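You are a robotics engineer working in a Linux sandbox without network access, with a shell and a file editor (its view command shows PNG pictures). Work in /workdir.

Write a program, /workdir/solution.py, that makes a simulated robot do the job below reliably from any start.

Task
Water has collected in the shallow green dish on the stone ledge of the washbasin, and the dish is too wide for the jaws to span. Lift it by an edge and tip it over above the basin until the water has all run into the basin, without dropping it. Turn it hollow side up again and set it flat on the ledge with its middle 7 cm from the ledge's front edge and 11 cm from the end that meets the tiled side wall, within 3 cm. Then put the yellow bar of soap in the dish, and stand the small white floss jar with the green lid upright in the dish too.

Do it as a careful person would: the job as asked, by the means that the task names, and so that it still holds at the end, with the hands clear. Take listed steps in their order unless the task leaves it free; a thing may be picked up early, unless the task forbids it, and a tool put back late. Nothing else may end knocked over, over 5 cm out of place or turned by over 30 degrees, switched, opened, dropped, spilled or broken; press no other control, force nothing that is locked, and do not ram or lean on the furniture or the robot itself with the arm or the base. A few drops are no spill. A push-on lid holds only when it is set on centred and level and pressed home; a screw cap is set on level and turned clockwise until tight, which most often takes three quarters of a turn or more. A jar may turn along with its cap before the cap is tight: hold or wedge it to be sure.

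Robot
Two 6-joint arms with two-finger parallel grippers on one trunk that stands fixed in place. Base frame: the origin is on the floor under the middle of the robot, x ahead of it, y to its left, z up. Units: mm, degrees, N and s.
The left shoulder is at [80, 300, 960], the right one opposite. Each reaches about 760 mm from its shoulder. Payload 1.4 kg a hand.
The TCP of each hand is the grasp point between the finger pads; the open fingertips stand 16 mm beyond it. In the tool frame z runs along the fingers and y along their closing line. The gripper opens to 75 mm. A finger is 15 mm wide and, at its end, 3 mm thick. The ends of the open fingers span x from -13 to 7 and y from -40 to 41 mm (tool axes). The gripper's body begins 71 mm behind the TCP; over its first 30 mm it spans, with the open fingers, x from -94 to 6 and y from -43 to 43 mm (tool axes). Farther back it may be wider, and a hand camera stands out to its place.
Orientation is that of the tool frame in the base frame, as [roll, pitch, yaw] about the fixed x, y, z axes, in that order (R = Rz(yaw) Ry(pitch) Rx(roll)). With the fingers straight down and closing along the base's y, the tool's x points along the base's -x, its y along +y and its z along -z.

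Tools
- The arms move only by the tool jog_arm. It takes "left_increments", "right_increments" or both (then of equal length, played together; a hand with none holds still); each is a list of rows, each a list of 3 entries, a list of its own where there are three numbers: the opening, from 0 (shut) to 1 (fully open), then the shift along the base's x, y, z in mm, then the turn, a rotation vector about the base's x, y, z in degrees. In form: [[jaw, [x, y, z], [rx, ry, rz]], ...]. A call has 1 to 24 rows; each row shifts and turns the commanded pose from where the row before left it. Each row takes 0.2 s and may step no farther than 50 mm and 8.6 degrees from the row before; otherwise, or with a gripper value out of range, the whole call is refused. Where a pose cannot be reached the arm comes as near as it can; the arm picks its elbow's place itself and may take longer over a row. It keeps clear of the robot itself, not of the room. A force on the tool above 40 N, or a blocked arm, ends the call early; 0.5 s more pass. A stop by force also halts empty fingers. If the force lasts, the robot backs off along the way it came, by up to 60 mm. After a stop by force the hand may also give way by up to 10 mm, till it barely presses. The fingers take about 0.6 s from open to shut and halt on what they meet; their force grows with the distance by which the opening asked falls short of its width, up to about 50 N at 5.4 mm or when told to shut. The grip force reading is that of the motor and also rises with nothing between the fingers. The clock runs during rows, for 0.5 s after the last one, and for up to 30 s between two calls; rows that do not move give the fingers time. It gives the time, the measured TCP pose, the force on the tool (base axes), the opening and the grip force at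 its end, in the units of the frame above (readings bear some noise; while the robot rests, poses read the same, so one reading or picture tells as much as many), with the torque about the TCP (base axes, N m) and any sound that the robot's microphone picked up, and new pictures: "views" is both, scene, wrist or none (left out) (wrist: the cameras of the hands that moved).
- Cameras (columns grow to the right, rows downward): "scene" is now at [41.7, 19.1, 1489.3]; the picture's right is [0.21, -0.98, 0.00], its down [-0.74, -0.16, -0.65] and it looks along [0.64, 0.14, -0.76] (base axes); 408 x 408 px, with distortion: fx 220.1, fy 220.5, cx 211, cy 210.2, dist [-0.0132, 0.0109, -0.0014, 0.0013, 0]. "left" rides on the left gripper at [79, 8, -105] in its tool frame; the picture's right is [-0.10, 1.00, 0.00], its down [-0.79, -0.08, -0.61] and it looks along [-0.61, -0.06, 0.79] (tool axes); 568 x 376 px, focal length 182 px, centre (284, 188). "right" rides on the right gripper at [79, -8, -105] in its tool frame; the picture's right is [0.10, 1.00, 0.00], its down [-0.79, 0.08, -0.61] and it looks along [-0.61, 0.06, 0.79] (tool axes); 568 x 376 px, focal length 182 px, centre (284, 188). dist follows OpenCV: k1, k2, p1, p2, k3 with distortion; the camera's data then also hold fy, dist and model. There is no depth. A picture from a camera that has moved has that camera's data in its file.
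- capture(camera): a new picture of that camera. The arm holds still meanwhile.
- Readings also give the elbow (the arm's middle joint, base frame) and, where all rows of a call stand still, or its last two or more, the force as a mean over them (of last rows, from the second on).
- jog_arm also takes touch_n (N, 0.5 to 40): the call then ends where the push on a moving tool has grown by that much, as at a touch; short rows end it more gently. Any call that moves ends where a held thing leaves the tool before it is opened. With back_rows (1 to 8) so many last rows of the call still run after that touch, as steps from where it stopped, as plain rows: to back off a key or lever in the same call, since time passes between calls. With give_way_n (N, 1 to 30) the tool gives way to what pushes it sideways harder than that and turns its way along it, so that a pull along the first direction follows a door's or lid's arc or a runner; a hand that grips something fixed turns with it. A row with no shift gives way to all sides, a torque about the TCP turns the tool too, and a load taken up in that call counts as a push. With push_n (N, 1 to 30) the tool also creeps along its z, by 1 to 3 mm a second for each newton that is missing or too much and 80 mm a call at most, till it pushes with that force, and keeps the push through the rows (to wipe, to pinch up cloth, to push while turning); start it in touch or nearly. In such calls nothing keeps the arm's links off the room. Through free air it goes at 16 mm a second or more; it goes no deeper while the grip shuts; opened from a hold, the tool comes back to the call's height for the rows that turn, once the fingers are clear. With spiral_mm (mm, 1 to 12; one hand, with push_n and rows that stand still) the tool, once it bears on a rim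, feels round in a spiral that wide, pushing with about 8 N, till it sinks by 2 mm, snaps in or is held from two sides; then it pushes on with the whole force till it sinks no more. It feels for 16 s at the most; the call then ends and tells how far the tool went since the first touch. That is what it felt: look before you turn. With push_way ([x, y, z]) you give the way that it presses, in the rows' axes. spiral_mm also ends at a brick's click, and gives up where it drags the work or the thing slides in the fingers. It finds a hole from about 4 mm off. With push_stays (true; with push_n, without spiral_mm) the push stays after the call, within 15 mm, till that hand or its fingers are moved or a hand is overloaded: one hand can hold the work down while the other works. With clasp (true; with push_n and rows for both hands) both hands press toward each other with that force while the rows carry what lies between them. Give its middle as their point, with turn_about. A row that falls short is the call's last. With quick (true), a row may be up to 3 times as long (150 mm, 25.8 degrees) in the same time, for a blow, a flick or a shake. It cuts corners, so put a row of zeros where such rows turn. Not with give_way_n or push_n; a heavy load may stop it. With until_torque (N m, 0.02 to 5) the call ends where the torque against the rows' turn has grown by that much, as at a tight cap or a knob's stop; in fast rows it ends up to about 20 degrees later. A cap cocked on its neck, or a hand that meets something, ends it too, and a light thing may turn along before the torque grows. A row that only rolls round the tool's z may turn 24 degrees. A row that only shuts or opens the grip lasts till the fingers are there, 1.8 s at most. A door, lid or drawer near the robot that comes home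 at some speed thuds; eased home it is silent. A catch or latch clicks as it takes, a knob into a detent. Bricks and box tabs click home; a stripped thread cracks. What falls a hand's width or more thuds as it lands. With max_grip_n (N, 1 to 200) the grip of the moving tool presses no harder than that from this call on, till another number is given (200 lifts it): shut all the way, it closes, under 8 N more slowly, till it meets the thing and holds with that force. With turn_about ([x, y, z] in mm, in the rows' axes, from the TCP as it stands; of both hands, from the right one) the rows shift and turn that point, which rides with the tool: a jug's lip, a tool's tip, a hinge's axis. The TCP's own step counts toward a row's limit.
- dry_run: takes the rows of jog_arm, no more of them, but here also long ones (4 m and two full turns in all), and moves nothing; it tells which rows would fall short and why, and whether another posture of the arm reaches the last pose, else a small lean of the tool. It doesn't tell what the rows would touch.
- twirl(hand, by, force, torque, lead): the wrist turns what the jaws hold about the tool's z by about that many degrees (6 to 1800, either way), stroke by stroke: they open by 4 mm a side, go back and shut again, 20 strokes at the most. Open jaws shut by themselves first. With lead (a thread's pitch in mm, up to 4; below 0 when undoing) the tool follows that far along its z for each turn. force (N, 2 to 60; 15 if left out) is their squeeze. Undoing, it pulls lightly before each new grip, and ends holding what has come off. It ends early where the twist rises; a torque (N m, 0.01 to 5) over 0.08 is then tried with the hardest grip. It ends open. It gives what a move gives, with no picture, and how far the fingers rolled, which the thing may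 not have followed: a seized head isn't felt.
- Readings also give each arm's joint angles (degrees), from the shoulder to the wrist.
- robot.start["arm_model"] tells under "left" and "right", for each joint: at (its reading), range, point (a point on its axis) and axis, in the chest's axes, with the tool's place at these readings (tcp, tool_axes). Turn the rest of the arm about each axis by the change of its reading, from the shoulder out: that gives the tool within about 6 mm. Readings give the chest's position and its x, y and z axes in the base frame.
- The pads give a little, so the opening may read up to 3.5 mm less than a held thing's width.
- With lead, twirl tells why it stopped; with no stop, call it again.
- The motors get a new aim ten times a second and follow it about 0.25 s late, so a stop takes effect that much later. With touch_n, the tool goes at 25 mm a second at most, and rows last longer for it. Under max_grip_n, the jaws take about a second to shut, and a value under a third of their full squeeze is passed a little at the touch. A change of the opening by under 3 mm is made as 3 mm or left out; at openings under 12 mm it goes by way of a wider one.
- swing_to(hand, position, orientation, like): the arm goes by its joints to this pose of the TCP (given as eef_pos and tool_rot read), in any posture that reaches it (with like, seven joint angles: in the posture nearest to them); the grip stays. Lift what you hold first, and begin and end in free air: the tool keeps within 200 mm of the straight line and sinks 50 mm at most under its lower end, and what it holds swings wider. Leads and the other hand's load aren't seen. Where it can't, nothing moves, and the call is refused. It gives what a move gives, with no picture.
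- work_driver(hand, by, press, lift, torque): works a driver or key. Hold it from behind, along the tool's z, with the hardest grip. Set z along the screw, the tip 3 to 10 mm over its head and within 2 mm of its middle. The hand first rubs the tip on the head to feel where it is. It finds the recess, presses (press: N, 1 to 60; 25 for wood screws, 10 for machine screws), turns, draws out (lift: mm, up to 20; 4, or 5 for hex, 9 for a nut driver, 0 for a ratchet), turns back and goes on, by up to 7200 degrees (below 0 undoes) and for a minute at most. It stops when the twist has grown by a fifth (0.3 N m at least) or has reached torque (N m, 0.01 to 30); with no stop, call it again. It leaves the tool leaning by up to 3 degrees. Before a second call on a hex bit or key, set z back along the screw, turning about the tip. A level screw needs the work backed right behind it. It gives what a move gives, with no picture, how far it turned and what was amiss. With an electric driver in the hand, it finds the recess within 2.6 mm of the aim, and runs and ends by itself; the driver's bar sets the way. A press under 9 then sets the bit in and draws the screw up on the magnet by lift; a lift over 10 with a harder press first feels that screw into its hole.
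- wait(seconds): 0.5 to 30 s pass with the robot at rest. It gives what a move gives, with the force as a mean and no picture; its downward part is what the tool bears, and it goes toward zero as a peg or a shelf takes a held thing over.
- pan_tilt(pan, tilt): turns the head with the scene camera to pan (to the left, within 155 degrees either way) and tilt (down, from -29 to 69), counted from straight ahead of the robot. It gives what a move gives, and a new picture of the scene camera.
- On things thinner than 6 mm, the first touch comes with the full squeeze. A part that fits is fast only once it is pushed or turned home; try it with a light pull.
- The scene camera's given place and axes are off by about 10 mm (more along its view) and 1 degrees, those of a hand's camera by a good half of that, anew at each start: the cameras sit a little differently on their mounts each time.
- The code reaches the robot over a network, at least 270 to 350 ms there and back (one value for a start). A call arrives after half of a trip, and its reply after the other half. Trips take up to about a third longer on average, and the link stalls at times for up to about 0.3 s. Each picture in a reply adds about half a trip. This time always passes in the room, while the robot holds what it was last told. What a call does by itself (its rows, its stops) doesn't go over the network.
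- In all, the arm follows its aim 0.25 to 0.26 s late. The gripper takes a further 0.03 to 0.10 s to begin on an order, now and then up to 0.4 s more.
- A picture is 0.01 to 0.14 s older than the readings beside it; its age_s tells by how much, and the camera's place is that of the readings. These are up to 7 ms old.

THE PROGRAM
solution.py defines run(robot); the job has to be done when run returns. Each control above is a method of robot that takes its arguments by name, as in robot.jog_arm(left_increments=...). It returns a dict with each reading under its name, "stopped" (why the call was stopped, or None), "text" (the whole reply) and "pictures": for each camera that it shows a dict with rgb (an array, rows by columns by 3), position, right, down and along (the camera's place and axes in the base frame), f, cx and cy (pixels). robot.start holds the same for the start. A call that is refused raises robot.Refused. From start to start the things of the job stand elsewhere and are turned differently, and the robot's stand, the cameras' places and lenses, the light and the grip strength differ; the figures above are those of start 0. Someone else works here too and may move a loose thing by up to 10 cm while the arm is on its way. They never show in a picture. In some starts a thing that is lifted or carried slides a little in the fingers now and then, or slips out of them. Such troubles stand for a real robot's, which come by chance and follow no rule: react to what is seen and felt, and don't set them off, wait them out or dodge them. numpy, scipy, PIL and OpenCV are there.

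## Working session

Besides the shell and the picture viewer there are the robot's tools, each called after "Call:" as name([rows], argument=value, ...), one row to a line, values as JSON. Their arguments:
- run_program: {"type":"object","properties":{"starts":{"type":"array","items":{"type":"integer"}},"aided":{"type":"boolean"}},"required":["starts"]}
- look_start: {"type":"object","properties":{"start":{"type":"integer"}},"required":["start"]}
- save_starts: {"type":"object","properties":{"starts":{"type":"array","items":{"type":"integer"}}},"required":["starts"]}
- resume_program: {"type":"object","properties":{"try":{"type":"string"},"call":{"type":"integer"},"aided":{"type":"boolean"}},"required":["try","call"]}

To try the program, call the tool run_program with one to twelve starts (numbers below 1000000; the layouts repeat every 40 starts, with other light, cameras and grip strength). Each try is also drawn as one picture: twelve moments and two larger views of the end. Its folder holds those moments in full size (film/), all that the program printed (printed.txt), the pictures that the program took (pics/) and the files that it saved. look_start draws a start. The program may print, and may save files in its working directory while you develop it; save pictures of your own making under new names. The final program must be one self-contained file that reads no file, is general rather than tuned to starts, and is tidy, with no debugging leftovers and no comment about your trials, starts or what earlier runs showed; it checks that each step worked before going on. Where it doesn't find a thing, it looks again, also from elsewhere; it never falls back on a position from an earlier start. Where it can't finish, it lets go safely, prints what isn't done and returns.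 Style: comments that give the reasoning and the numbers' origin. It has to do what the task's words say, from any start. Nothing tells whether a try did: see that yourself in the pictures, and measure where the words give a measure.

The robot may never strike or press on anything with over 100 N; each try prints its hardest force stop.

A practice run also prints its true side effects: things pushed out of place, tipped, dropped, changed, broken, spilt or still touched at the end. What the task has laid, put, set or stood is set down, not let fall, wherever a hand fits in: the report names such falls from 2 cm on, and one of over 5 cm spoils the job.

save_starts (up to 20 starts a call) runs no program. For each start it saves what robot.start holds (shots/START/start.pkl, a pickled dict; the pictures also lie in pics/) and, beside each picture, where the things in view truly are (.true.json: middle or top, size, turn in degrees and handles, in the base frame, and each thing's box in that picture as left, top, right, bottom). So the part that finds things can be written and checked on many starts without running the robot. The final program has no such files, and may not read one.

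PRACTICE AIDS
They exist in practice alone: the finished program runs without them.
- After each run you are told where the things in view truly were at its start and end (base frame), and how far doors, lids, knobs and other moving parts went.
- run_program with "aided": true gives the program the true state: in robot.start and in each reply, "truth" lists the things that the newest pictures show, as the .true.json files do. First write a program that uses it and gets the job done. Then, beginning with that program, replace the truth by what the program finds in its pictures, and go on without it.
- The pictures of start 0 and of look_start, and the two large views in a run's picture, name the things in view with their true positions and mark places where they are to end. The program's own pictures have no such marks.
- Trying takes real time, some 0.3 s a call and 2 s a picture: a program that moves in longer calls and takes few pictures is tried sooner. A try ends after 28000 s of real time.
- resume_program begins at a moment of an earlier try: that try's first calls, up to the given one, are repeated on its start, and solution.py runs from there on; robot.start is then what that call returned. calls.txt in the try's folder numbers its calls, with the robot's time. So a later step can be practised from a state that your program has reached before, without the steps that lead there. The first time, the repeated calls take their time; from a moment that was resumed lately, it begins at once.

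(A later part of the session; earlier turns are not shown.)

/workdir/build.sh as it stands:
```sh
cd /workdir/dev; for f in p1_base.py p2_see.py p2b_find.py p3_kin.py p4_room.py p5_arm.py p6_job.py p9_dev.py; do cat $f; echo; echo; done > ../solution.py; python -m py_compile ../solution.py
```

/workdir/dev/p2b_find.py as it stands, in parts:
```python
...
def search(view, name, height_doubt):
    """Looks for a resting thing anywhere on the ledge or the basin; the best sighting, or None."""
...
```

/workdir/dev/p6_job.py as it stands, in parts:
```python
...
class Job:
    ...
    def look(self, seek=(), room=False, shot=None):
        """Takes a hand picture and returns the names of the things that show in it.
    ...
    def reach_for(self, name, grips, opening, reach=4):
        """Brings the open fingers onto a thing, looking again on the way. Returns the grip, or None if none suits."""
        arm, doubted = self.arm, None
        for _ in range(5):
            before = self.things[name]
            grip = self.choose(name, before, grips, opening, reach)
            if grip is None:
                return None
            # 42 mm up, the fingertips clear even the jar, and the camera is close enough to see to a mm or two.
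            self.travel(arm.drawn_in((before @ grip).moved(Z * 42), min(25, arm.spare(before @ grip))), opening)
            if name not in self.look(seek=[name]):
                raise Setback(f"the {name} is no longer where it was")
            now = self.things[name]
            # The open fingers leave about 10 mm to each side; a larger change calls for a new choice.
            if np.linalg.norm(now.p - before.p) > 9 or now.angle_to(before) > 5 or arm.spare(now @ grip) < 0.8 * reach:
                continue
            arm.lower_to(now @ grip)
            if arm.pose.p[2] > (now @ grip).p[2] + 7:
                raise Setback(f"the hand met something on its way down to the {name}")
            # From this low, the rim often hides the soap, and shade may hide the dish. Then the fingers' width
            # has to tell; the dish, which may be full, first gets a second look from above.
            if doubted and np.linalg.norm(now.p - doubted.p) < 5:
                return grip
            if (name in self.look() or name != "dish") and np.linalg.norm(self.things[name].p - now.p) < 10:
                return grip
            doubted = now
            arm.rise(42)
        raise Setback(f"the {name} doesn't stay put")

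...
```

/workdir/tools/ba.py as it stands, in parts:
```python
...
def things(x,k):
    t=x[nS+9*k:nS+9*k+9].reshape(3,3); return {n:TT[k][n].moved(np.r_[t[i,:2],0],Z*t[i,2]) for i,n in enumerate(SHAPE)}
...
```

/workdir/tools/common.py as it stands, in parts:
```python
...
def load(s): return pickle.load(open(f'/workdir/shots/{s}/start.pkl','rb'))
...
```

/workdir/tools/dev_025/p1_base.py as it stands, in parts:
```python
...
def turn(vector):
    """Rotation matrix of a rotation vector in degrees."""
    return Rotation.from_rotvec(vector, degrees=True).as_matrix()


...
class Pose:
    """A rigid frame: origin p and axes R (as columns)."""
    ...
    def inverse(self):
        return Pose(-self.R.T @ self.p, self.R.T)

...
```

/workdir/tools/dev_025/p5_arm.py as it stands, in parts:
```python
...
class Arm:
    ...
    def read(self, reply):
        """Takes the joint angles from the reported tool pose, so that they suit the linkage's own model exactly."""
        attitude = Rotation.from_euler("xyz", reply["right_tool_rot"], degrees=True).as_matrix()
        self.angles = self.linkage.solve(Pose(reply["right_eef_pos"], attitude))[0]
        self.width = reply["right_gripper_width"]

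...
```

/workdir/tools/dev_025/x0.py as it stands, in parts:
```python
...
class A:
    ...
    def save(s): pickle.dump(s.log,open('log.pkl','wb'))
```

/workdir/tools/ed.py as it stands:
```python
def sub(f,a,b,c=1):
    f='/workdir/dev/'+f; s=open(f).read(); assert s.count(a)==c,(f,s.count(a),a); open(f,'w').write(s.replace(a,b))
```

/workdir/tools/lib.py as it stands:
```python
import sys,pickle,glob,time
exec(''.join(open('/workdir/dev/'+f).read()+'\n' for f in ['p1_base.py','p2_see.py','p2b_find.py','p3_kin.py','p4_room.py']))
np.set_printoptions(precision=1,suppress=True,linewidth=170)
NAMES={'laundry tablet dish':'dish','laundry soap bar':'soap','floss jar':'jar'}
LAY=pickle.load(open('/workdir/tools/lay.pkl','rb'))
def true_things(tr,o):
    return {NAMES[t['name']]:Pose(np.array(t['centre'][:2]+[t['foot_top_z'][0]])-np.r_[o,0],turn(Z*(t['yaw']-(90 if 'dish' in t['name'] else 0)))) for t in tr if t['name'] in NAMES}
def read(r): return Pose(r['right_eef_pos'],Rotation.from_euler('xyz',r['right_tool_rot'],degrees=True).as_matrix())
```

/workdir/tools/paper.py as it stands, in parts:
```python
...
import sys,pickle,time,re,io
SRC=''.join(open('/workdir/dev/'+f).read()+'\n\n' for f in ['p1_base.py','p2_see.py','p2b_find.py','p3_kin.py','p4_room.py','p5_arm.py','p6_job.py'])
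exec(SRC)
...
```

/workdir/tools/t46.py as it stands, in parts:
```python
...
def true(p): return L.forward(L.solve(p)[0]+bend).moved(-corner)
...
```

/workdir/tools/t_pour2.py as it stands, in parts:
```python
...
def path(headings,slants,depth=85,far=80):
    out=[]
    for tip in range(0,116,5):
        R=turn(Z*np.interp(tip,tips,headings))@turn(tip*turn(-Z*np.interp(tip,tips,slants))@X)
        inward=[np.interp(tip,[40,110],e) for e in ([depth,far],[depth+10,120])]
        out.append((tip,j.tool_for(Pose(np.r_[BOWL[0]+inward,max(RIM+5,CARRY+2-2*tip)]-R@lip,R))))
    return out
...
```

```bash
cd /workdir/tools; grep -E "went|off|down|grip" /workdir/runs/025_start60032/notes.txt | sed -E 's/\] \[[^]]*\]$/]/' | tr '\n' ' ' | cut -c1-2500; echo; python - <<'EOF'
import glob,re,os,numpy as np
o=[]
for run in sorted(glob.glob('/workdir/runs/0*')):
    if int(os.path.basename(run)[:3])<17: continue
    try: t=open(run+'/notes.txt').read()
    except: continue
    for i,v in re.findall(r'\[(\d+)\] off \[([^\]]*)\]',t): o.append((os.path.basename(run),int(i),np.array(v.split(),float)))
z=np.array([x[2][2] for x in o]); print(len(z),np.percentile(z,[0,1,5,25,50,75,95,100]).round(1)); print([(a,b,c[2]) for a,b,c in sorted(o,key=lambda x:x[2][2])[:8]])
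EOF
python mont.py 025_start60009 right 2 1.2 47 54
```

```text
[2] went [-1.6 -0.8  0. ] [4] went [0.5 1.9 0.4] [6] went [-0.1 -0.5  2.4] [8] went [ 1.7 -0.   1.5] [10] went [-0.   2.2  0.5] [13] off [-0.8 -0.3 -2.6] [18] went [ 0.4 -0.5 -1.2] [19] went [-0.   0.3  1.2] [21] went [1.8 0.8 3.6] [24] off [0.7 0.3 1.5] [26] grip 2.40 [27] went [ 0.6  0.9 -0.6] [29] went [-1.3 -2.7 -7.6] [32] went [2.1 0.7 3.1] [35] went [0.6 0.7 1.1] [37] went [0.6 0.8 0.6] [39] went [ 0.6  0.4 -2.8] [43] went [-0.5 -1.8 -3.4] [45] went [-0.7  1.   0.8] [46] went [-0.4 -0.8  2.3] [49] off [ 0.   0.  -0.6] [51] down [ 0.4  0.3 -0.4] [53] went [ 0.7 -0.7  0.1] [54] went [2.  2.9 4.7] [56] went [-0.2  0.5  1.2] [58] went [1.9 0.1 0.5] [61] off [-0.4 -0.8 -0.9] [65] went [ 1.   0.2 -1.9] [67] went [-0.6  1.1  0.9] [71] off [-0.4 -0.8 -1.8] [73] went [ 1.8 -0.5 -0.3] [74] went [-0.3  0.3 -2. ] [76] went [0.3 1.4 3.9] [79] off [-1.9 -2.2 -6.6] [81] grip 58.10 [84] went [ 0.9 -2.  -2.9] [85] went [-1.7 -1.7 -1.3] [87] went [-0.2  0.2 -2. ] [89] went [ 0.1 -0.3 -0.9] [92] off [-0.4 -0.3  1.5] [94] grip 52.60 [95] went [-0.3 -0.7 -9.5] [97] went [-0.1  2.  -0.3] [102] off [ 1.  -0.4  0.4] [104] down [ 4.7  1.  -0. ] [106] went [-0.3 -3.  -0.8] [107] went [0.3 1.2 5.6] [109] went [ 0.1 -1.8  1.3] [111] went [ 0.7 -1.1  0.4] [114] off [0.4 1.1 0.7] [116] grip 30.80 [117] went [-0.2 -0.5  0.2] [119] went [-0.4  1.4  2.5] [123] off [-0.8  0.7  1.1] [125] down [ 3.1  1.3 -0.1] [127] went [ 0.9  0.8 -0.3] [128] went [ 0.5  1.8 -0.3] [130] went [ 1.6 -0.6  2.9] 

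651 [-7.8 -4.4 -3.  -1.6 -0.5  0.8  1.8 17.9]
[('021_start777021', 50, np.float64(-7.8)), ('025_start60032', 79, np.float64(-6.6)), ('022_start519', 51, np.float64(-5.1)), ('022_start335', 60, np.float64(-5.0)), ('023_start451', 14, np.float64(-4.9)), ('023_start459', 80, np.float64(-4.6)), ('021_start100001', 58, np.float64(-4.5)), ('023_start451', 82, np.float64(-4.4))]
```

View /workdir/view/a.png

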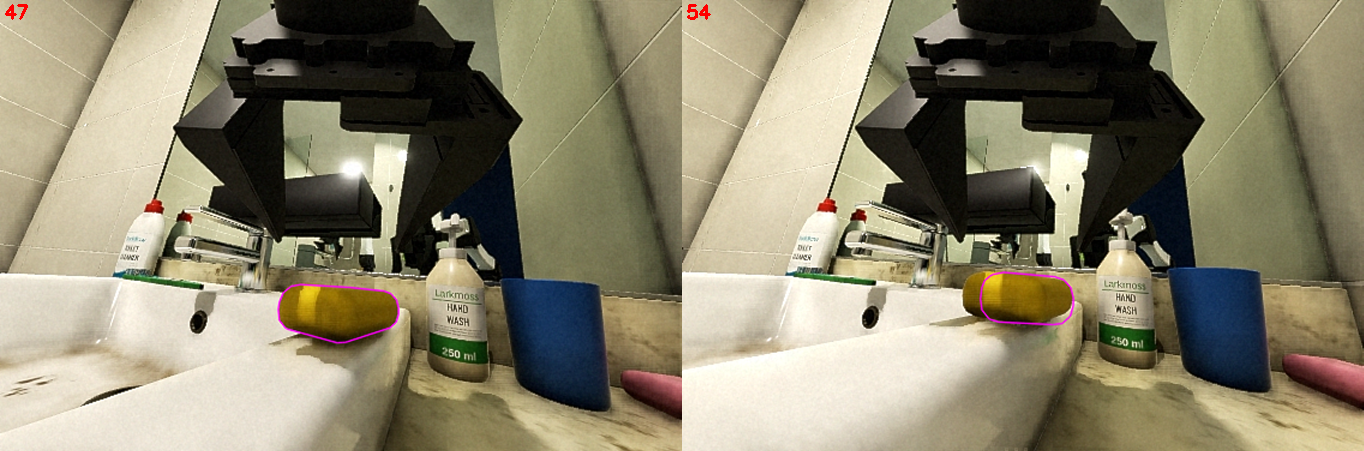

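```bash
cd /workdir; sh build.sh; python -c "import ast;ast.parse(open('solution.py').read())"; cd tools; python paper.py 'range(40)' 'range(1)' | tail -3
```

```text
37 1d1s
38 1d0s
39 0d0s
```

Call:
run_program(starts=[60037,80037,80024,80019,80020,80008,80003,80077,80030,80035,80005,80012])

```text
start 60037: the program ran to its end; ended at 202 s after 100 calls; force stops 0; side effects: none; picture: runs/026_start60037/film.png
truly, at the start (base frame, mm): laundry tablet dish middle [733.0, -196.0, 760.0], turned 90.0 degrees; wash basin middle [713.0, 243.0, 615.0], turned 0.0 degrees; vanity ledge top [750.0, -140.0, 748.0], turned 0.0 degrees; laundry soap bar middle [622.0, 34.0, 813.0], turned -2.0 degrees; floss jar middle [478.0, 19.0, 818.0], turned -9.0 degrees; toothbrush middle [802.0, 365.0, 809.0], turned 92.0 degrees; basin tap lever middle [826.0, 243.0, 898.0], turned to -0.0 degrees (shut 0.0, open 28.0); toothbrush middle [822.0, 385.0, 809.0], turned 86.0 degrees; teal hand towel middle [698.0, 603.0, 766.0], its own corners [[543.0, 515.0, 747.0], [558.0, 515.0, 762.0], [561.0, 489.0, 754.0], [543.0, 521.0, 781.0]], 28% lying open
truly, at the end (base frame, mm): laundry tablet dish middle [632.0, -169.0, 760.0], turned 90.0 degrees; wash basin middle [713.0, 243.0, 615.0], turned 0.0 degrees; vanity ledge top [750.0, -140.0, 748.0], turned 0.0 degrees; laundry soap bar middle [630.0, -141.0, 765.0], turned 1.0 degrees; floss jar middle [632.0, -206.0, 770.0], turned -25.0 degrees
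truly, parts that move: basin tap lever turns from 0 (shut) to 28 (open) degrees: -0 at the start, -0 to -0 on the way, -0 at the end; hand wash pump slides from 0 (shut) to 13 (open) mm: -0 at the start, -0 to -0 on the way, -0 at the end
Done.

start 80037: the program ran to its end; ended at 206 s after 105 calls; force stops 0; side effects: none; picture: runs/026_start80037/film.png
truly, at the start (base frame, mm): laundry tablet dish middle [733.0, -196.0, 760.0], turned 90.0 degrees; wash basin middle [713.0, 243.0, 615.0], turned 0.0 degrees; vanity ledge top [750.0, -140.0, 748.0], turned 0.0 degrees; laundry soap bar middle [622.0, 34.0, 813.0], turned -2.0 degrees; floss jar middle [478.0, 19.0, 818.0], turned -9.0 degrees; toothbrush middle [802.0, 365.0, 809.0], turned 92.0 degrees; basin tap lever middle [826.0, 243.0, 898.0], turned to -0.0 degrees (shut 0.0, open 28.0); teal hand towel middle [698.0, 603.0, 766.0], its own corners [[543.0, 515.0, 747.0], [558.0, 515.0, 762.0], [561.0, 489.0, 754.0], [543.0, 521.0, 781.0]], 28% lying open; toothbrush middle [822.0, 385.0, 809.0], turned 86.0 degrees
truly, at the end (base frame, mm): laundry tablet dish middle [636.0, -170.0, 760.0], turned 90.0 degrees; wash basin middle [713.0, 243.0, 615.0], turned 0.0 degrees; vanity ledge top [750.0, -140.0, 748.0], turned 0.0 degrees; laundry soap bar middle [636.0, -151.0, 765.0], turned -4.0 degrees; floss jar middle [619.0, -210.0, 770.0], turned -24.0 degrees
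truly, parts that move: basin tap lever turns from 0 (shut) to 28 (open) degrees: -0 at the start, -0 to -0 on the way, -0 at the end; hand wash pump slides from 0 (shut) to 13 (open) mm: -0 at the start, -0 to -0 on the way, -0 at the end
Done.

start 80024: the program ran to its end; ended at 169 s after 84 calls; force stops 0; side effects: none; picture: runs/026_start80024/film.png
truly, at the start (base frame, mm): laundry tablet dish middle [666.0, -195.0, 760.0], turned 90.0 degrees; wash basin middle [713.0, 243.0, 615.0], turned 0.0 degrees; vanity ledge top [750.0, -140.0, 748.0], turned 0.0 degrees; laundry soap bar middle [664.0, 25.0, 813.0], turned 5.0 degrees; floss jar middle [546.0, 23.0, 818.0], turned -55.0 degrees; toothbrush middle [802.0, 365.0, 809.0], turned 92.0 degrees; basin tap lever middle [826.0, 243.0, 898.0], turned to -0.0 degrees (shut 0.0, open 28.0); teal hand towel middle [698.0, 603.0, 766.0], its own corners [[543.0, 515.0, 747.0], [558.0, 515.0, 762.0], [561.0, 489.0, 754.0], [543.0, 521.0, 781.0]], 28% lying open; toothbrush middle [822.0, 385.0, 809.0], turned 86.0 degrees
truly, at the end (base frame, mm): laundry tablet dish middle [636.0, -172.0, 760.0], turned 90.0 degrees; wash basin middle [713.0, 243.0, 615.0], turned 0.0 degrees; vanity ledge top [750.0, -140.0, 748.0], turned 0.0 degrees; laundry soap bar middle [639.0, -154.0, 765.0], turned -4.0 degrees; floss jar middle [614.0, -213.0, 770.0], turned -70.0 degrees
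truly, parts that move: basin tap lever turns from 0 (shut) to 28 (open) degrees: -0 at the start, -0 to -0 on the way, -0 at the end; hand wash pump slides from 0 (shut) to 13 (open) mm: -0 at the start, -0 to -0 on the way, -0 at the end
Done.

start 80019: the program ran to its end; ended at 204 s after 96 calls; force stops 0; side effects: none; picture: runs/026_start80019/film.png
truly, at the start (base frame, mm): laundry tablet dish middle [706.0, -145.0, 760.0], turned 90.0 degrees; wash basin middle [713.0, 293.0, 615.0], turned 0.0 degrees; vanity ledge top [750.0, -90.0, 748.0], turned 0.0 degrees; laundry soap bar middle [689.0, 77.0, 813.0], turned 176.0 degrees; floss jar middle [484.0, 125.0, 818.0], turned -104.0 degrees; basin tap lever middle [826.0, 293.0, 898.0], turned to -0.0 degrees (shut 0.0, open 28.0); toothbrush middle [802.0, 415.0, 809.0], turned 92.0 degrees
truly, at the end (base frame, mm): laundry tablet dish middle [638.0, -117.0, 760.0], turned 89.0 degrees; wash basin middle [713.0, 293.0, 615.0], turned 0.0 degrees; vanity ledge top [750.0, -90.0, 748.0], turned 0.0 degrees; laundry soap bar middle [648.0, -90.0, 765.0], turned 173.0 degrees; floss jar middle [638.0, -155.0, 770.0], turned -121.0 degrees
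truly, parts that move: basin tap lever turns from 0 (shut) to 28 (open) degrees: -0 at the start, -0 to -0 on the way, -0 at the end; hand wash pump slides from 0 (shut) to 13 (open) mm: -0 at the start, -0 to -0 on the way, -0 at the end
Done.

start 80020: the program ran to its end; ended at 172 s after 84 calls; force stops 0; side effects: none; picture: runs/026_start80020/film.png
truly, at the start (base frame, mm): laundry tablet dish middle [667.0, -194.0, 760.0], turned 90.0 degrees; wash basin middle [713.0, 243.0, 615.0], turned 0.0 degrees; vanity ledge top [750.0, -140.0, 748.0], turned 0.0 degrees; laundry soap bar middle [630.0, 25.0, 813.0], turned 0.0 degrees; floss jar middle [486.0, 44.0, 818.0], turned 19.0 degrees; toothbrush middle [802.0, 365.0, 809.0], turned 92.0 degrees; basin tap lever middle [826.0, 243.0, 898.0], turned to -0.0 degrees (shut 0.0, open 28.0); toothbrush middle [822.0, 385.0, 809.0], turned 86.0 degrees; teal hand towel middle [698.0, 603.0, 766.0], its own corners [[543.0, 515.0, 747.0], [558.0, 515.0, 762.0], [561.0, 489.0, 754.0], [543.0, 521.0, 781.0]], 28% lying open
truly, at the end (base frame, mm): laundry tablet dish middle [636.0, -170.0, 760.0], turned 90.0 degrees; wash basin middle [713.0, 243.0, 615.0], turned 0.0 degrees; vanity ledge top [750.0, -140.0, 748.0], turned 0.0 degrees; laundry soap bar middle [637.0, -153.0, 765.0], turned -5.0 degrees; floss jar middle [615.0, -210.0, 770.0], turned 4.0 degrees
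truly, parts that move: basin tap lever turns from 0 (shut) to 28 (open) degrees: -0 at the start, -0 to -0 on the way, -0 at the end; hand wash pump slides from 0 (shut) to 13 (open) mm: -0 at the start, -0 to -0 on the way, -0 at the end
Done.

start 80008: the program ran to its end; ended at 172 s after 84 calls; force stops 0; side effects: none; picture: runs/026_start80008/film.png
truly, at the start (base frame, mm): laundry tablet dish middle [676.0, -141.0, 760.0], turned 90.0 degrees; wash basin middle [713.0, 293.0, 615.0], turned 0.0 degrees; vanity ledge top [750.0, -90.0, 748.0], turned 0.0 degrees; laundry soap bar middle [630.0, 75.0, 813.0], turned 0.0 degrees; floss jar middle [517.0, 69.0, 818.0], turned 31.0 degrees; basin tap lever middle [826.0, 293.0, 898.0], turned to -0.0 degrees (shut 0.0, open 28.0); toothbrush middle [802.0, 415.0, 809.0], turned 92.0 degrees
truly, at the end (base frame, mm): laundry tablet dish middle [632.0, -117.0, 760.0], turned 90.0 degrees; wash basin middle [713.0, 293.0, 615.0], turned 0.0 degrees; vanity ledge top [750.0, -90.0, 748.0], turned 0.0 degrees; laundry soap bar middle [634.0, -99.0, 765.0], turned -1.0 degrees; floss jar middle [636.0, -156.0, 770.0], turned 15.0 degrees
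truly, parts that move: basin tap lever turns from 0 (shut) to 28 (open) degrees: -0 at the start, -0 to -0 on the way, -0 at the end; hand wash pump slides from 0 (shut) to 13 (open) mm: -0 at the start, -0 to -0 on the way, -0 at the end
Done.

start 80003: the program ran to its end; ended at 169 s after 83 calls; force stops 0; side effects: none; picture: runs/026_start80003/film.png
truly, at the start (base frame, mm): laundry tablet dish middle [620.0, -191.0, 760.0], turned 90.0 degrees; wash basin middle [713.0, 243.0, 615.0], turned 0.0 degrees; vanity ledge top [750.0, -140.0, 748.0], turned 0.0 degrees; laundry soap bar middle [630.0, 25.0, 813.0], turned 0.0 degrees; floss jar middle [512.0, 29.0, 818.0], turned 106.0 degrees; toothbrush middle [802.0, 365.0, 809.0], turned 92.0 degrees; basin tap lever middle [826.0, 243.0, 898.0], turned to -0.0 degrees (shut 0.0, open 28.0); toothbrush middle [822.0, 385.0, 809.0], turned 86.0 degrees; teal hand towel middle [698.0, 603.0, 766.0], its own corners [[543.0, 515.0, 747.0], [558.0, 515.0, 762.0], [561.0, 489.0, 754.0], [543.0, 521.0, 781.0]], 28% lying open
truly, at the end (base frame, mm): laundry tablet dish middle [635.0, -170.0, 760.0], turned 90.0 degrees; wash basin middle [713.0, 243.0, 615.0], turned 0.0 degrees; vanity ledge top [750.0, -140.0, 748.0], turned 0.0 degrees; laundry soap bar middle [634.0, -148.0, 765.0], turned -3.0 degrees; floss jar middle [637.0, -211.0, 770.0], turned 92.0 degrees
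truly, parts that move: basin tap lever turns from 0 (shut) to 28 (open) degrees: -0 at the start, -0 to -0 on the way, -0 at the end; hand wash pump slides from 0 (shut) to 13 (open) mm: -0 at the start, -0 to -0 on the way, -0 at the end
Done.

start 80077: the program ran to its end; ended at 175 s after 84 calls; force stops 0; side effects: none; picture: runs/026_start80077/film.png
truly, at the start (base frame, mm): laundry tablet dish middle [733.0, -196.0, 760.0], turned 90.0 degrees; wash basin middle [713.0, 243.0, 615.0], turned 0.0 degrees; vanity ledge top [750.0, -140.0, 748.0], turned 0.0 degrees; laundry soap bar middle [622.0, 34.0, 813.0], turned -2.0 degrees; floss jar middle [478.0, 19.0, 818.0], turned -9.0 degrees; toothbrush middle [802.0, 365.0, 809.0], turned 92.0 degrees; basin tap lever middle [826.0, 243.0, 898.0], turned to -0.0 degrees (shut 0.0, open 28.0); toothbrush middle [822.0, 385.0, 809.0], turned 86.0 degrees; teal hand towel middle [698.0, 603.0, 766.0], its own corners [[543.0, 515.0, 747.0], [558.0, 515.0, 762.0], [561.0, 489.0, 754.0], [543.0, 521.0, 781.0]], 28% lying open
truly, at the end (base frame, mm): laundry tablet dish middle [637.0, -172.0, 760.0], turned 90.0 degrees; wash basin middle [713.0, 243.0, 615.0], turned 0.0 degrees; vanity ledge top [750.0, -140.0, 748.0], turned 0.0 degrees; laundry soap bar middle [636.0, -145.0, 765.0], turned -2.0 degrees; floss jar middle [639.0, -208.0, 770.0], turned -23.0 degrees
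truly, parts that move: basin tap lever turns from 0 (shut) to 28 (open) degrees: -0 at the start, -0 to -0 on the way, -0 at the end; hand wash pump slides from 0 (shut) to 13 (open) mm: -0 at the start, -0 to -0 on the way, -0 at the end
Done.

start 80030: the program ran to its end; ended at 173 s after 85 calls; force stops 0; side effects: none; picture: runs/026_start80030/film.png
truly, at the start (base frame, mm): laundry tablet dish middle [708.0, -180.0, 760.0], turned 90.0 degrees; wash basin middle [713.0, 243.0, 615.0], turned 0.0 degrees; vanity ledge top [750.0, -140.0, 748.0], turned 0.0 degrees; laundry soap bar middle [568.0, 29.0, 813.0], turned 10.0 degrees; floss jar middle [481.0, 45.0, 818.0], turned 74.0 degrees; toothbrush middle [802.0, 365.0, 809.0], turned 92.0 degrees; basin tap lever middle [826.0, 243.0, 898.0], turned to -0.0 degrees (shut 0.0, open 28.0); toothbrush middle [822.0, 385.0, 809.0], turned 86.0 degrees; teal hand towel middle [698.0, 603.0, 766.0], its own corners [[543.0, 515.0, 747.0], [558.0, 515.0, 762.0], [561.0, 489.0, 754.0], [543.0, 521.0, 781.0]], 28% lying open
truly, at the end (base frame, mm): laundry tablet dish middle [636.0, -174.0, 760.0], turned 86.0 degrees; wash basin middle [713.0, 243.0, 615.0], turned 0.0 degrees; vanity ledge top [750.0, -140.0, 748.0], turned 0.0 degrees; laundry soap bar middle [638.0, -151.0, 765.0], turned -3.0 degrees; floss jar middle [637.0, -215.0, 770.0], turned 47.0 degrees
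truly, parts that move: basin tap lever turns from 0 (shut) to 28 (open) degrees: -0 at the start, -0 to -0 on the way, -0 at the end; hand wash pump slides from 0 (shut) to 13 (open) mm: -0 at the start, -0 to -0 on the way, -0 at the end
Done.

start 80035: the program ran to its end; ended at 218 s after 104 calls; force stops 0; side effects: none; picture: runs/026_start80035/film.png
truly, at the start (base frame, mm): laundry tablet dish middle [723.0, -107.0, 760.0], turned 90.0 degrees; wash basin middle [763.0, 243.0, 615.0], turned 0.0 degrees; vanity ledge top [800.0, -140.0, 748.0], turned 0.0 degrees; laundry soap bar middle [680.0, 25.0, 813.0], turned 0.0 degrees; floss jar middle [530.0, 65.0, 818.0], turned 138.0 degrees
truly, at the end (base frame, mm): laundry tablet dish middle [684.0, -172.0, 760.0], turned 89.0 degrees; wash basin middle [763.0, 243.0, 615.0], turned 0.0 degrees; vanity ledge top [800.0, -140.0, 748.0], turned 0.0 degrees; laundry soap bar middle [692.0, -148.0, 765.0], turned -10.0 degrees; floss jar middle [666.0, -208.0, 770.0], turned 122.0 degrees
truly, parts that move: hand wash pump slides from 0 (shut) to 13 (open) mm: -0 at the start, -0 to -0 on the way, -0 at the end; basin tap lever turns from 0 (shut) to 28 (open) degrees: -0 at the start, -0 to -0 on the way, -0 at the end
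Done.

start 80005: the program ran to its end; ended at 202 s after 98 calls; force stops 0; side effects: none; picture: runs/026_start80005/film.png
truly, at the start (base frame, mm): laundry tablet dish middle [749.0, -130.0, 760.0], turned 90.0 degrees; wash basin middle [713.0, 243.0, 615.0], turned 0.0 degrees; vanity ledge top [750.0, -140.0, 748.0], turned 0.0 degrees; laundry soap bar middle [630.0, 25.0, 813.0], turned 0.0 degrees; floss jar middle [483.0, 107.0, 818.0], turned 10.0 degrees; toothbrush middle [802.0, 365.0, 809.0], turned 92.0 degrees; basin tap lever middle [826.0, 243.0, 898.0], turned to -0.0 degrees (shut 0.0, open 28.0); teal hand towel middle [698.0, 603.0, 766.0], its own corners [[543.0, 515.0, 747.0], [558.0, 515.0, 762.0], [561.0, 489.0, 754.0], [543.0, 521.0, 781.0]], 28% lying open; toothbrush middle [822.0, 385.0, 809.0], turned 86.0 degrees
truly, at the end (base frame, mm): laundry tablet dish middle [633.0, -175.0, 760.0], turned 90.0 degrees; wash basin middle [713.0, 243.0, 615.0], turned 0.0 degrees; vanity ledge top [750.0, -140.0, 748.0], turned 0.0 degrees; laundry soap bar middle [635.0, -152.0, 765.0], turned -3.0 degrees; floss jar middle [638.0, -217.0, 770.0], turned -14.0 degrees
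truly, parts that move: basin tap lever turns from 0 (shut) to 28 (open) degrees: -0 at the start, -0 to -0 on the way, -0 at the end; hand wash pump slides from 0 (shut) to 13 (open) mm: -0 at the start, -0 to -0 on the way, -0 at the end
Done.

start 80012: the program ran to its end; ended at 170 s after 85 calls; force stops 0; side effects: none; picture: runs/026_start80012/film.png
truly, at the start (base frame, mm): laundry tablet dish middle [709.0, -180.0, 760.0], turned 90.0 degrees; wash basin middle [713.0, 243.0, 615.0], turned 0.0 degrees; vanity ledge top [750.0, -140.0, 748.0], turned 0.0 degrees; laundry soap bar middle [630.0, 25.0, 813.0], turned 0.0 degrees; floss jar middle [506.0, 34.0, 818.0], turned 172.0 degrees; toothbrush middle [802.0, 365.0, 809.0], turned 92.0 degrees; basin tap lever middle [826.0, 243.0, 898.0], turned to -0.0 degrees (shut 0.0, open 28.0); toothbrush middle [822.0, 385.0, 809.0], turned 86.0 degrees; teal hand towel middle [698.0, 603.0, 766.0], its own corners [[543.0, 515.0, 747.0], [558.0, 515.0, 762.0], [561.0, 489.0, 754.0], [543.0, 521.0, 781.0]], 28% lying open
truly, at the end (base frame, mm): laundry tablet dish middle [639.0, -170.0, 760.0], turned 90.0 degrees; wash basin middle [713.0, 243.0, 615.0], turned 0.0 degrees; vanity ledge top [750.0, -140.0, 748.0], turned 0.0 degrees; laundry soap bar middle [639.0, -150.0, 765.0], turned -3.0 degrees; floss jar middle [621.0, -210.0, 770.0], turned 156.0 degrees
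truly, parts that move: basin tap lever turns from 0 (shut) to 28 (open) degrees: -0 at the start, -0 to -0 on the way, -0 at the end; hand wash pump slides from 0 (shut) to 13 (open) mm: -0 at the start, -0 to -0 on the way, -0 at the end
Done.
```

```bash
cd /workdir/tools; cat t_mv.py; python t_mv.py 026; grep -c . /workdir/runs/026_*/printed.txt | tr '\n' ' '
```

```text
from lib import *
import re
for run in sorted(glob.glob(f'/workdir/runs/{sys.argv[1]}*')):
    s=int(run.split('start')[1]); lay=LAY[s%40]; txt=open(run+'/notes.txt').read().split('\n')
    out={}; holds=[]; odd=[]; sup={}
    for l in txt:
        if not l.startswith('['): 
            if l: odd.append(l)
            continue
        i=int(l[1:l.index(']')])
        if ' look ' in l:
            for n,p,y in re.findall(r'(dish|soap|jar): \(\[([^\]]*)\] (\S+)',l.split('{')[1]):
                out.setdefault(n,[]).append((i,np.array(p.split(),float)))
        if ' hold ' in l:
            m=re.search(r'hold (\w+) \[([^\]]*)\] \[([^\]]*)\] (\S+)',l)
            if not m: holds.append(f'{i}:nofit'); continue
            p=np.array(m[2].split(),float); r=np.array(m[3].split(),float)
            if np.linalg.norm(p)>4.5 or np.linalg.norm(r)>3: holds.append(f"{i}:{m[1]}{p}{r}{m[4]}")
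        m=re.search(r'\] (off|down|went) \[([^\]]*)\]',l)
        if m and np.linalg.norm(np.array(m[2].split(),float))>{'off':5,'down':6,'went':8}[m[1]]: odd.append(f'{i}:{m[1]}[{m[2]}]')
        m=re.search(r'\] travel (\S+) (\S+) (\S+)',l)
        if m and float(m[3])<6: odd.append(f'{i}:travel{m[3]}')
        m=re.search(r'\] spot .* (\S+)$',l)
        if m and float(m[1])<1.5: odd.append(f'{i}:spot{m[1]}')
        m=re.search(r'\] wet \((\S+) (\S+)\)',l)
        if m and not float(m[1])/float(m[2])>1: odd.append(l)
        if 'SETBACK' in l or 'STOPPED' in l: odd.append(l)
    P=lambda n:lay[n][0]
    jumps=[f'{n}@{b[0]}{(b[1]-a[1]).round()}' for n,v in out.items() for a,b in zip(v,v[1:]) if np.linalg.norm(b[1]-a[1])>12 and (abs(b[1][2]-a[1][2])<30) and (n!='dish' or (np.linalg.norm(b[1][:2]-[73,110])>12 and not any(f'[{k}] drag' in l for l in txt for k in range(a[0],b[0]))))]
    first=[f'{n}0{d}' for n,v in out.items() for d in [(v[min(2,len(v)-1)][1][:2]-P(n)).round()] if np.linalg.norm(d)>12]
    print(s,*first,*jumps,*holds,*odd)
60037 34:dish[-12.3  -0.8  -0.2][-0.3 -0.   0.1]0.89 68:soap[ 6.5 -0.3 -0. ][-0.8  0.   0. ]0.90
80003
80005 soap@79[ 14. -13.  -3.] soap@88[-14.  12.   2.] 31:dish[-4.6 -0.8  0.6][ 0.3  0.1 -0.1]0.92 21:travel3.23 29:travel-1.99
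80008 17:dish[-8.4 -0.1 -0.8][ 0.5 -0.5  0.1]0.92
80012 22:dish[-4.6 -0.3  1. ][ 0.1 -0.3 -0.2]0.92 32:dish[-4.7 -0.4  1. ][ 0.  -0.3 -0.1]0.91 51:went[  6.3   3.1 -17.4] 52:travel1.03 60:down[5.  1.9 5.3]
80019 63:soap[ 7.8 -0.1  0.3][-1.4 -0.   0. ]0.57 63:spot0.93
80020 52:went[-2.1 -0.5 -8.1]
80024 16:dish[ 5.3 -0.7 -0.4][ 0.6 -0.1 -0. ]0.86 51:soap[6.5 1.2 0.3][ 0.2 -0.  -0. ]0.71
80030 17:dish[6.  0.7 0.2][ 0.2 -0.1  2.4]0.90
80035 soap@23[12. 19.  4.] soap@28[-14. -18.  -3.] 74:soap[ 5.1 -0.3  0.1][-0.2 -0.   0. ]0.70 13:off[-2.7 -1.5 -4.6]
80037
80077 52:soap[ 7.9 -0.4  0.4][-0.3 -0.   0. ]0.73
/workdir/runs/026_start60037/printed.txt:1 /workdir/runs/026_start80003/printed.txt:1 /workdir/runs/026_start80005/printed.txt:1 /workdir/runs/026_start80008/printed.txt:1 /workdir/runs/026_start80012/printed.txt:1 /workdir/runs/026_start80019/printed.txt:1 /workdir/runs/026_start80020/printed.txt:1 /workdir/runs/026_start80024/printed.txt:1 /workdir/runs/026_start80030/printed.txt:1 /workdir/runs/026_start80035/printed.txt:1 /workdir/runs/026_start80037/printed.txt:1 /workdir/runs/026_start80077/printed.txt:1 
```

View /workdir/runs/026_start80037/film.png

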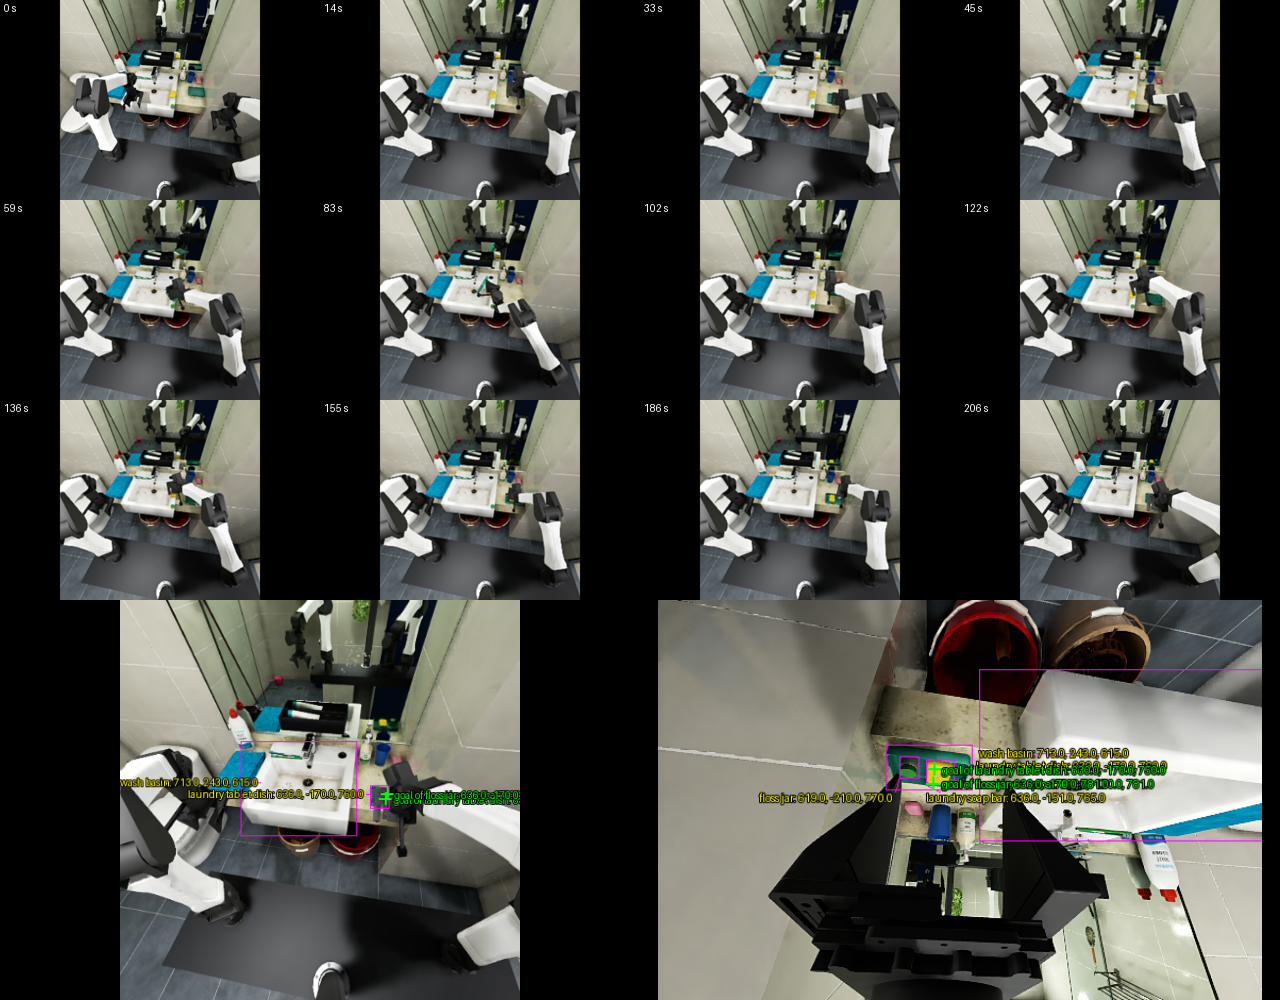

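```bash
cd /workdir/tools; grep -E "^\[(2[3-9]|3[0-9]|4[0-9]|5[0-9])\] " /workdir/runs/026_start60037/notes.txt | grep -E "look|hold|grip|off|down|choose|drag" | sed -E 's/bend \[[^]]*\]//' | cut -c1-150; echo;  grep -E "^\[(4[4-9]|5[0-9]|60)\] " /workdir/runs/026_start80012/notes.txt | grep -v -E "\] (dish|jar|soap) " | sed -E 's/bend \[[^]]*\]//' | cut -c1-150; python - <<'EOF'
import pickle,numpy as np
np.set_printoptions(precision=1,suppress=True)
log=pickle.load(open('/workdir/runs/026_start80012/log.pkl','rb'))
for i in range(46,55):
    n,k,r=log[i]
    if 'right_eef_pos' in r: print(i,n,np.array(r['right_eef_pos']),np.array(r['right_contact_force']),r['right_gripper_width'], np.sum([x[1] for x in k['right_increments']],0) if n=='jog_arm' else '')
from PIL import Image
Image.open('/workdir/runs/026_start80037/film.png').crop((900,745,1280,810)).resize((1520,260),Image.LANCZOS).save('/workdir/view/a.png')
EOF
grep -o '"goal[^}]*}' /workdir/start0/pics/*.json | head -3; ls /workdir/runs/026_start80037/film | tail -4
```

```text
[23] drag 8 [ 62.  95. 748.] [ 1.5  0.7 12.1]
[26] look [-28.6 150.7 906. ]  {dish: ([ 80.1  93.1 747.4] -1.05 0.97), soap: ([ 60.5 315.2 800.5] -2.40 0.95), jar: ([-82.9 300.3 800.1] 0.05 0.98)}
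[26] choose dish (16.68 [-4.  78.5 20.6] 52.00 -0.00 81.85)
[28] look [ 76.1 172.6 810.8]  {dish: ([ 79.7  94.2 748.1] -0.73 0.99), soap: ([ 57.9 315.1 799.9] -4.96 0.64)}
[30] off [-2.4 -1.7 -2. ] [-0.3  0.4  0.1]
[31] look [ 74.3 170.9 766.2]  {dish: ([ 80.3  89.2 748.4] -7.19 0.66), soap: ([ 62.3 315.7 799.8] -2.28 0.51)}
[32] grip 2.40
[34] hold dish [-12.3  -0.8  -0.2] [-0.3 -0.   0.1] 0.89 2.40
[36] hold dish [-1.4 -0.1  0. ] [ 0.3 -0.1 -0.3] 0.88 2.40
[39] hold dish [-1.3  0.2 -0.2] [ 0.3 -0.1 -0. ] 0.92 2.40
[46] hold dish [-1.1 -0.5  0.2] [ 0.1 -0.1 -0.2] 0.89 2.20
[49] hold dish [-1.5  0.1 -0.1] [ 0.2 -0.1 -0.1] 0.94 2.20
[52] hold dish [-1.2 -0.1 -0. ] [ 0.2 -0.1 -0. ] 0.88 2.20
[54] off [-2.8 -1.  -2.3] [-0.2  0.2 -0. ]
[55] down [-1.7 -0.4  0.3]
[59] look [-32.2 151.8 906.6]  {dish: ([ 73.3 111.  747.8] -0.22 0.97), soap: ([ 61.6 313.8 800.4] -2.35 0.94), jar: ([-81.9 299.2 800. ] 0.08 0.96)}

[44] room [13.  8.  0.] 0.27
[44] look [-28.8 268.9 924.3]  {dish: ([ 74.6 112.7 746.8] -0.40 0.75), soap: ([ 67.9 307.2 800.9] 0.24 0.99), jar: ([-55.  315.9 800.9] 0.07 1.00)}
[44] choose soap (14.92 [ 0.2 -0.9 19.9] 46.00 10.00 25.70)
[44] travel None 15 27.79
[45] went [1.2 1.2 2.3] [ 0.3 -0.3 -0.1]
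[46] look [ 60.9 306.9 863.2]  {soap: ([ 70.5 309.1 800.4] -0.19 0.96)}
[48] off [0.2 0.9 1.8] [ 0.   0.  -0.2]
[49] look [ 70.7 309.1 821.9]  {soap: ([ 71.5 306.4 800.1] -0.55 0.71)}
[50] grip 53.40
[51] went [  6.3   3.1 -17.4] [ 0.5 -0.8  0.3]
[52] hold soap [0.2 1.9 0.6] [-0.1  0.   0. ] 0.74 53.40
[52] spot [ 0. 20.  3.] -0.00 11.45
[52] travel 0 0.02 1.03
[53] went [-2.3  1.3 -0.1] [-0.1  0.2 -0.1]
[54] look [ 69.4 133.2 803.5]  {dish: ([ 73.4 111.4 747.8] -0.28 0.99)}
[55] hold soap [0.7 1.  1.8] [-2.1  0.   0. ] 0.99 52.20
[55] spot [ 0. 20.  3.] -0.00 11.45
[59] off [2.1 0.8 2.7] [ 0.4 -0.6 -0.1]
[60] down [5.  1.9 5.3]
47 jog_arm [627.4  33.8 838. ] [1.8 2.  1.1] 74.9 [ 10.2  -3.4 -41.5]
48 jog_arm [627.5  33.7 832.8] [-0.8  1.3  2.9] 74.9 [-0.1 -1.  -5.6]
50 jog_arm [626.   33.  824.1] [-2.9 -2.8 -0.1] 53.4 [0. 0. 0.]
51 jog_arm [624.3  36.2 826.9] [13.8  8.8 -7.8] 53.4 [-7.2  7.5 37.4]
53 jog_arm [ 629.6 -145.7  814. ] [0.4 0.5 0.8] 52.2 [  12.7 -184.2  -45.1]
08_136s.png
09_155s.png
10_186s.png
11_206s.png
```

View /workdir/view/a.png

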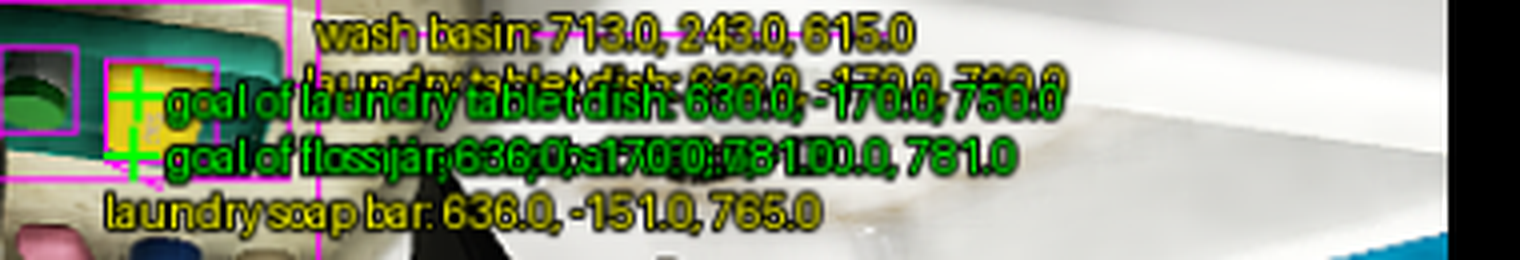

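```bash
cd /workdir/tools; python - <<'EOF'
from lib import *
import re,os
res={'dish':[],'soap':[]}
for run in sorted(glob.glob('/workdir/runs/0*')):
    if int(os.path.basename(run)[:3])<18: continue
    try: L=open(run+'/notes.txt').read().split('\n')
    except: continue
    looks=[]; pend=None
    for l in L:
        m=re.match(r'\[(\d+)\] look \[([^\]]*)\].*?\{(.*)\}',l)
        if m: looks.append((np.array(m[2].split(),float),{n:Pose(np.array(p.split(),float),turn(Z*float(y))) for n,p,y in re.findall(r'(dish|soap|jar): \(\[([^\]]*)\] (\S+)',m[3])}))
        if re.match(r'\[\d+\] grip ',l): pend=looks[-2:]
        m=re.search(r'\] hold (dish|soap) \[([^\]]*)\]',l)
        if ' hold ' in l and pend:
            if m and m[1] in pend[0][1] and m[1] in pend[1][1]:
                n=m[1]; dx=float(m[2].split()[0]); tool=pend[1][0]
                lo,hi=pend[1][1][n].inverse()(tool)[0],pend[0][1][n].inverse()(tool)[0]
                res[n].append((dx,dx+hi-lo,pend[1][1][n].yaw-pend[0][1][n].yaw))
            pend=None
for n,r in res.items():
    r=np.array(r); print(n,len(r),'low mean/sd/max',r[:,0].mean().round(1),r[:,0].std().round(1),np.abs(r[:,0]).max(),'hover',r[:,1].mean().round(1),r[:,1].std().round(1),np.abs(r[:,1]).max().round(1),'yaw sd',r[:,2].std().round(1),np.abs(r[:,2]).max().round(1))
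EOF
```

```text
dish 95 low mean/sd/max -0.3 3.0 12.3 hover -4.3 1.5 7.2 yaw sd 2.6 8.9
soap 85 low mean/sd/max 2.3 2.7 9.0 hover 2.6 2.9 10.0 yaw sd 0.4 2.6
```

```bash
cd /workdir/tools; python - <<'EOF'
from ed import sub
sub('p6_job.py','''            if (name in self.look() or name != "dish") and np.linalg.norm(self.things[name].p - now.p) < 10:
                return grip
''','''            if (name in self.look() or name != "dish") and np.linalg.norm(self.things[name].p - now.p) < 10:
                self.things[name] = now  # seen edge-on, it is placed less well than from above
                return grip
''')
import pickle,glob,json
for f in sorted(glob.glob('/workdir/shots/*/pics/*.true.json'))[:1]+sorted(glob.glob('/workdir/shots/*/*.true.json'))[:1]:
    t=json.load(open(f)); t=t if isinstance(t,list) else t.get('things',t)
    print([x for x in t if 'dish' in x['name']])
EOF
grep -E "look|tipped" /workdir/runs/026_start80024/notes.txt | cut -c1-40 | tr '\n' ' '
```

```text
[{'name': 'laundry tablet dish', 'centre': [673.0, -151.0, 760.0], 'size': [160.0, 110.0, 25.0], 'yaw': 90.0, 'tilt': 0, 'foot_top_z': [748.0, 773.0], 'box': [24, 241, 120, 279]}]
[7] look [-73.  159.3 927.5] bend [   0. [7] look [-73.2 162.7 927. ] bend [   0. [9] look [-30.  149.9 904. ] bend [   0. [11] look [103.1 161.6 812.2] bend [   0 [13] look [101.3 164.8 769.8] bend [  -0 [28] tipped 114.62 [41] look [-29.3 149.9 908.4] bend [   0 [43] look [-30.6 268.4 923.4] bend [  -0 [45] look [ 95.5 308.4 857. ] bend [  -0 [48] look [ 96.  305.5 818.6] bend [  -0 [53] look [ 66.7 129.4 844.9] bend [  -0 [62] look [-29.  148.2 904.3] bend [  -0 [64] look [-30.9 267.8 924.2] bend [  -0 [66] look [-12.7 306.8 865. ] bend [  -0 [70] look [-15.5 304.1 819.5] bend [  -0 [75] look [ 71.6  65.4 811.2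] bend [  -0 [83] look [-30.  149.1 909.3] bend [  -0 
```

```bash
cd /workdir/tools; python - <<'EOF'
import pickle,cv2,numpy as np
log=pickle.load(open('/workdir/runs/026_start80024/log.pkl','rb'))
ims=[]
for i,box in ((9,(180,90,420,210)),(41,(180,60,420,180)),(28,(100,0,460,180)),(83,(180,60,420,180))):
    im=np.asarray(log[i][2]['pictures']['right']['rgb'])[box[1]:box[3],box[0]:box[2],::-1][::-1,::-1]
    ims.append(cv2.resize(im,(600,300),interpolation=cv2.INTER_CUBIC))
cv2.imwrite('/workdir/view/a.png',np.vstack([np.hstack(ims[:2]),np.hstack(ims[2:])]))
EOF
```

```text
(no output)
```

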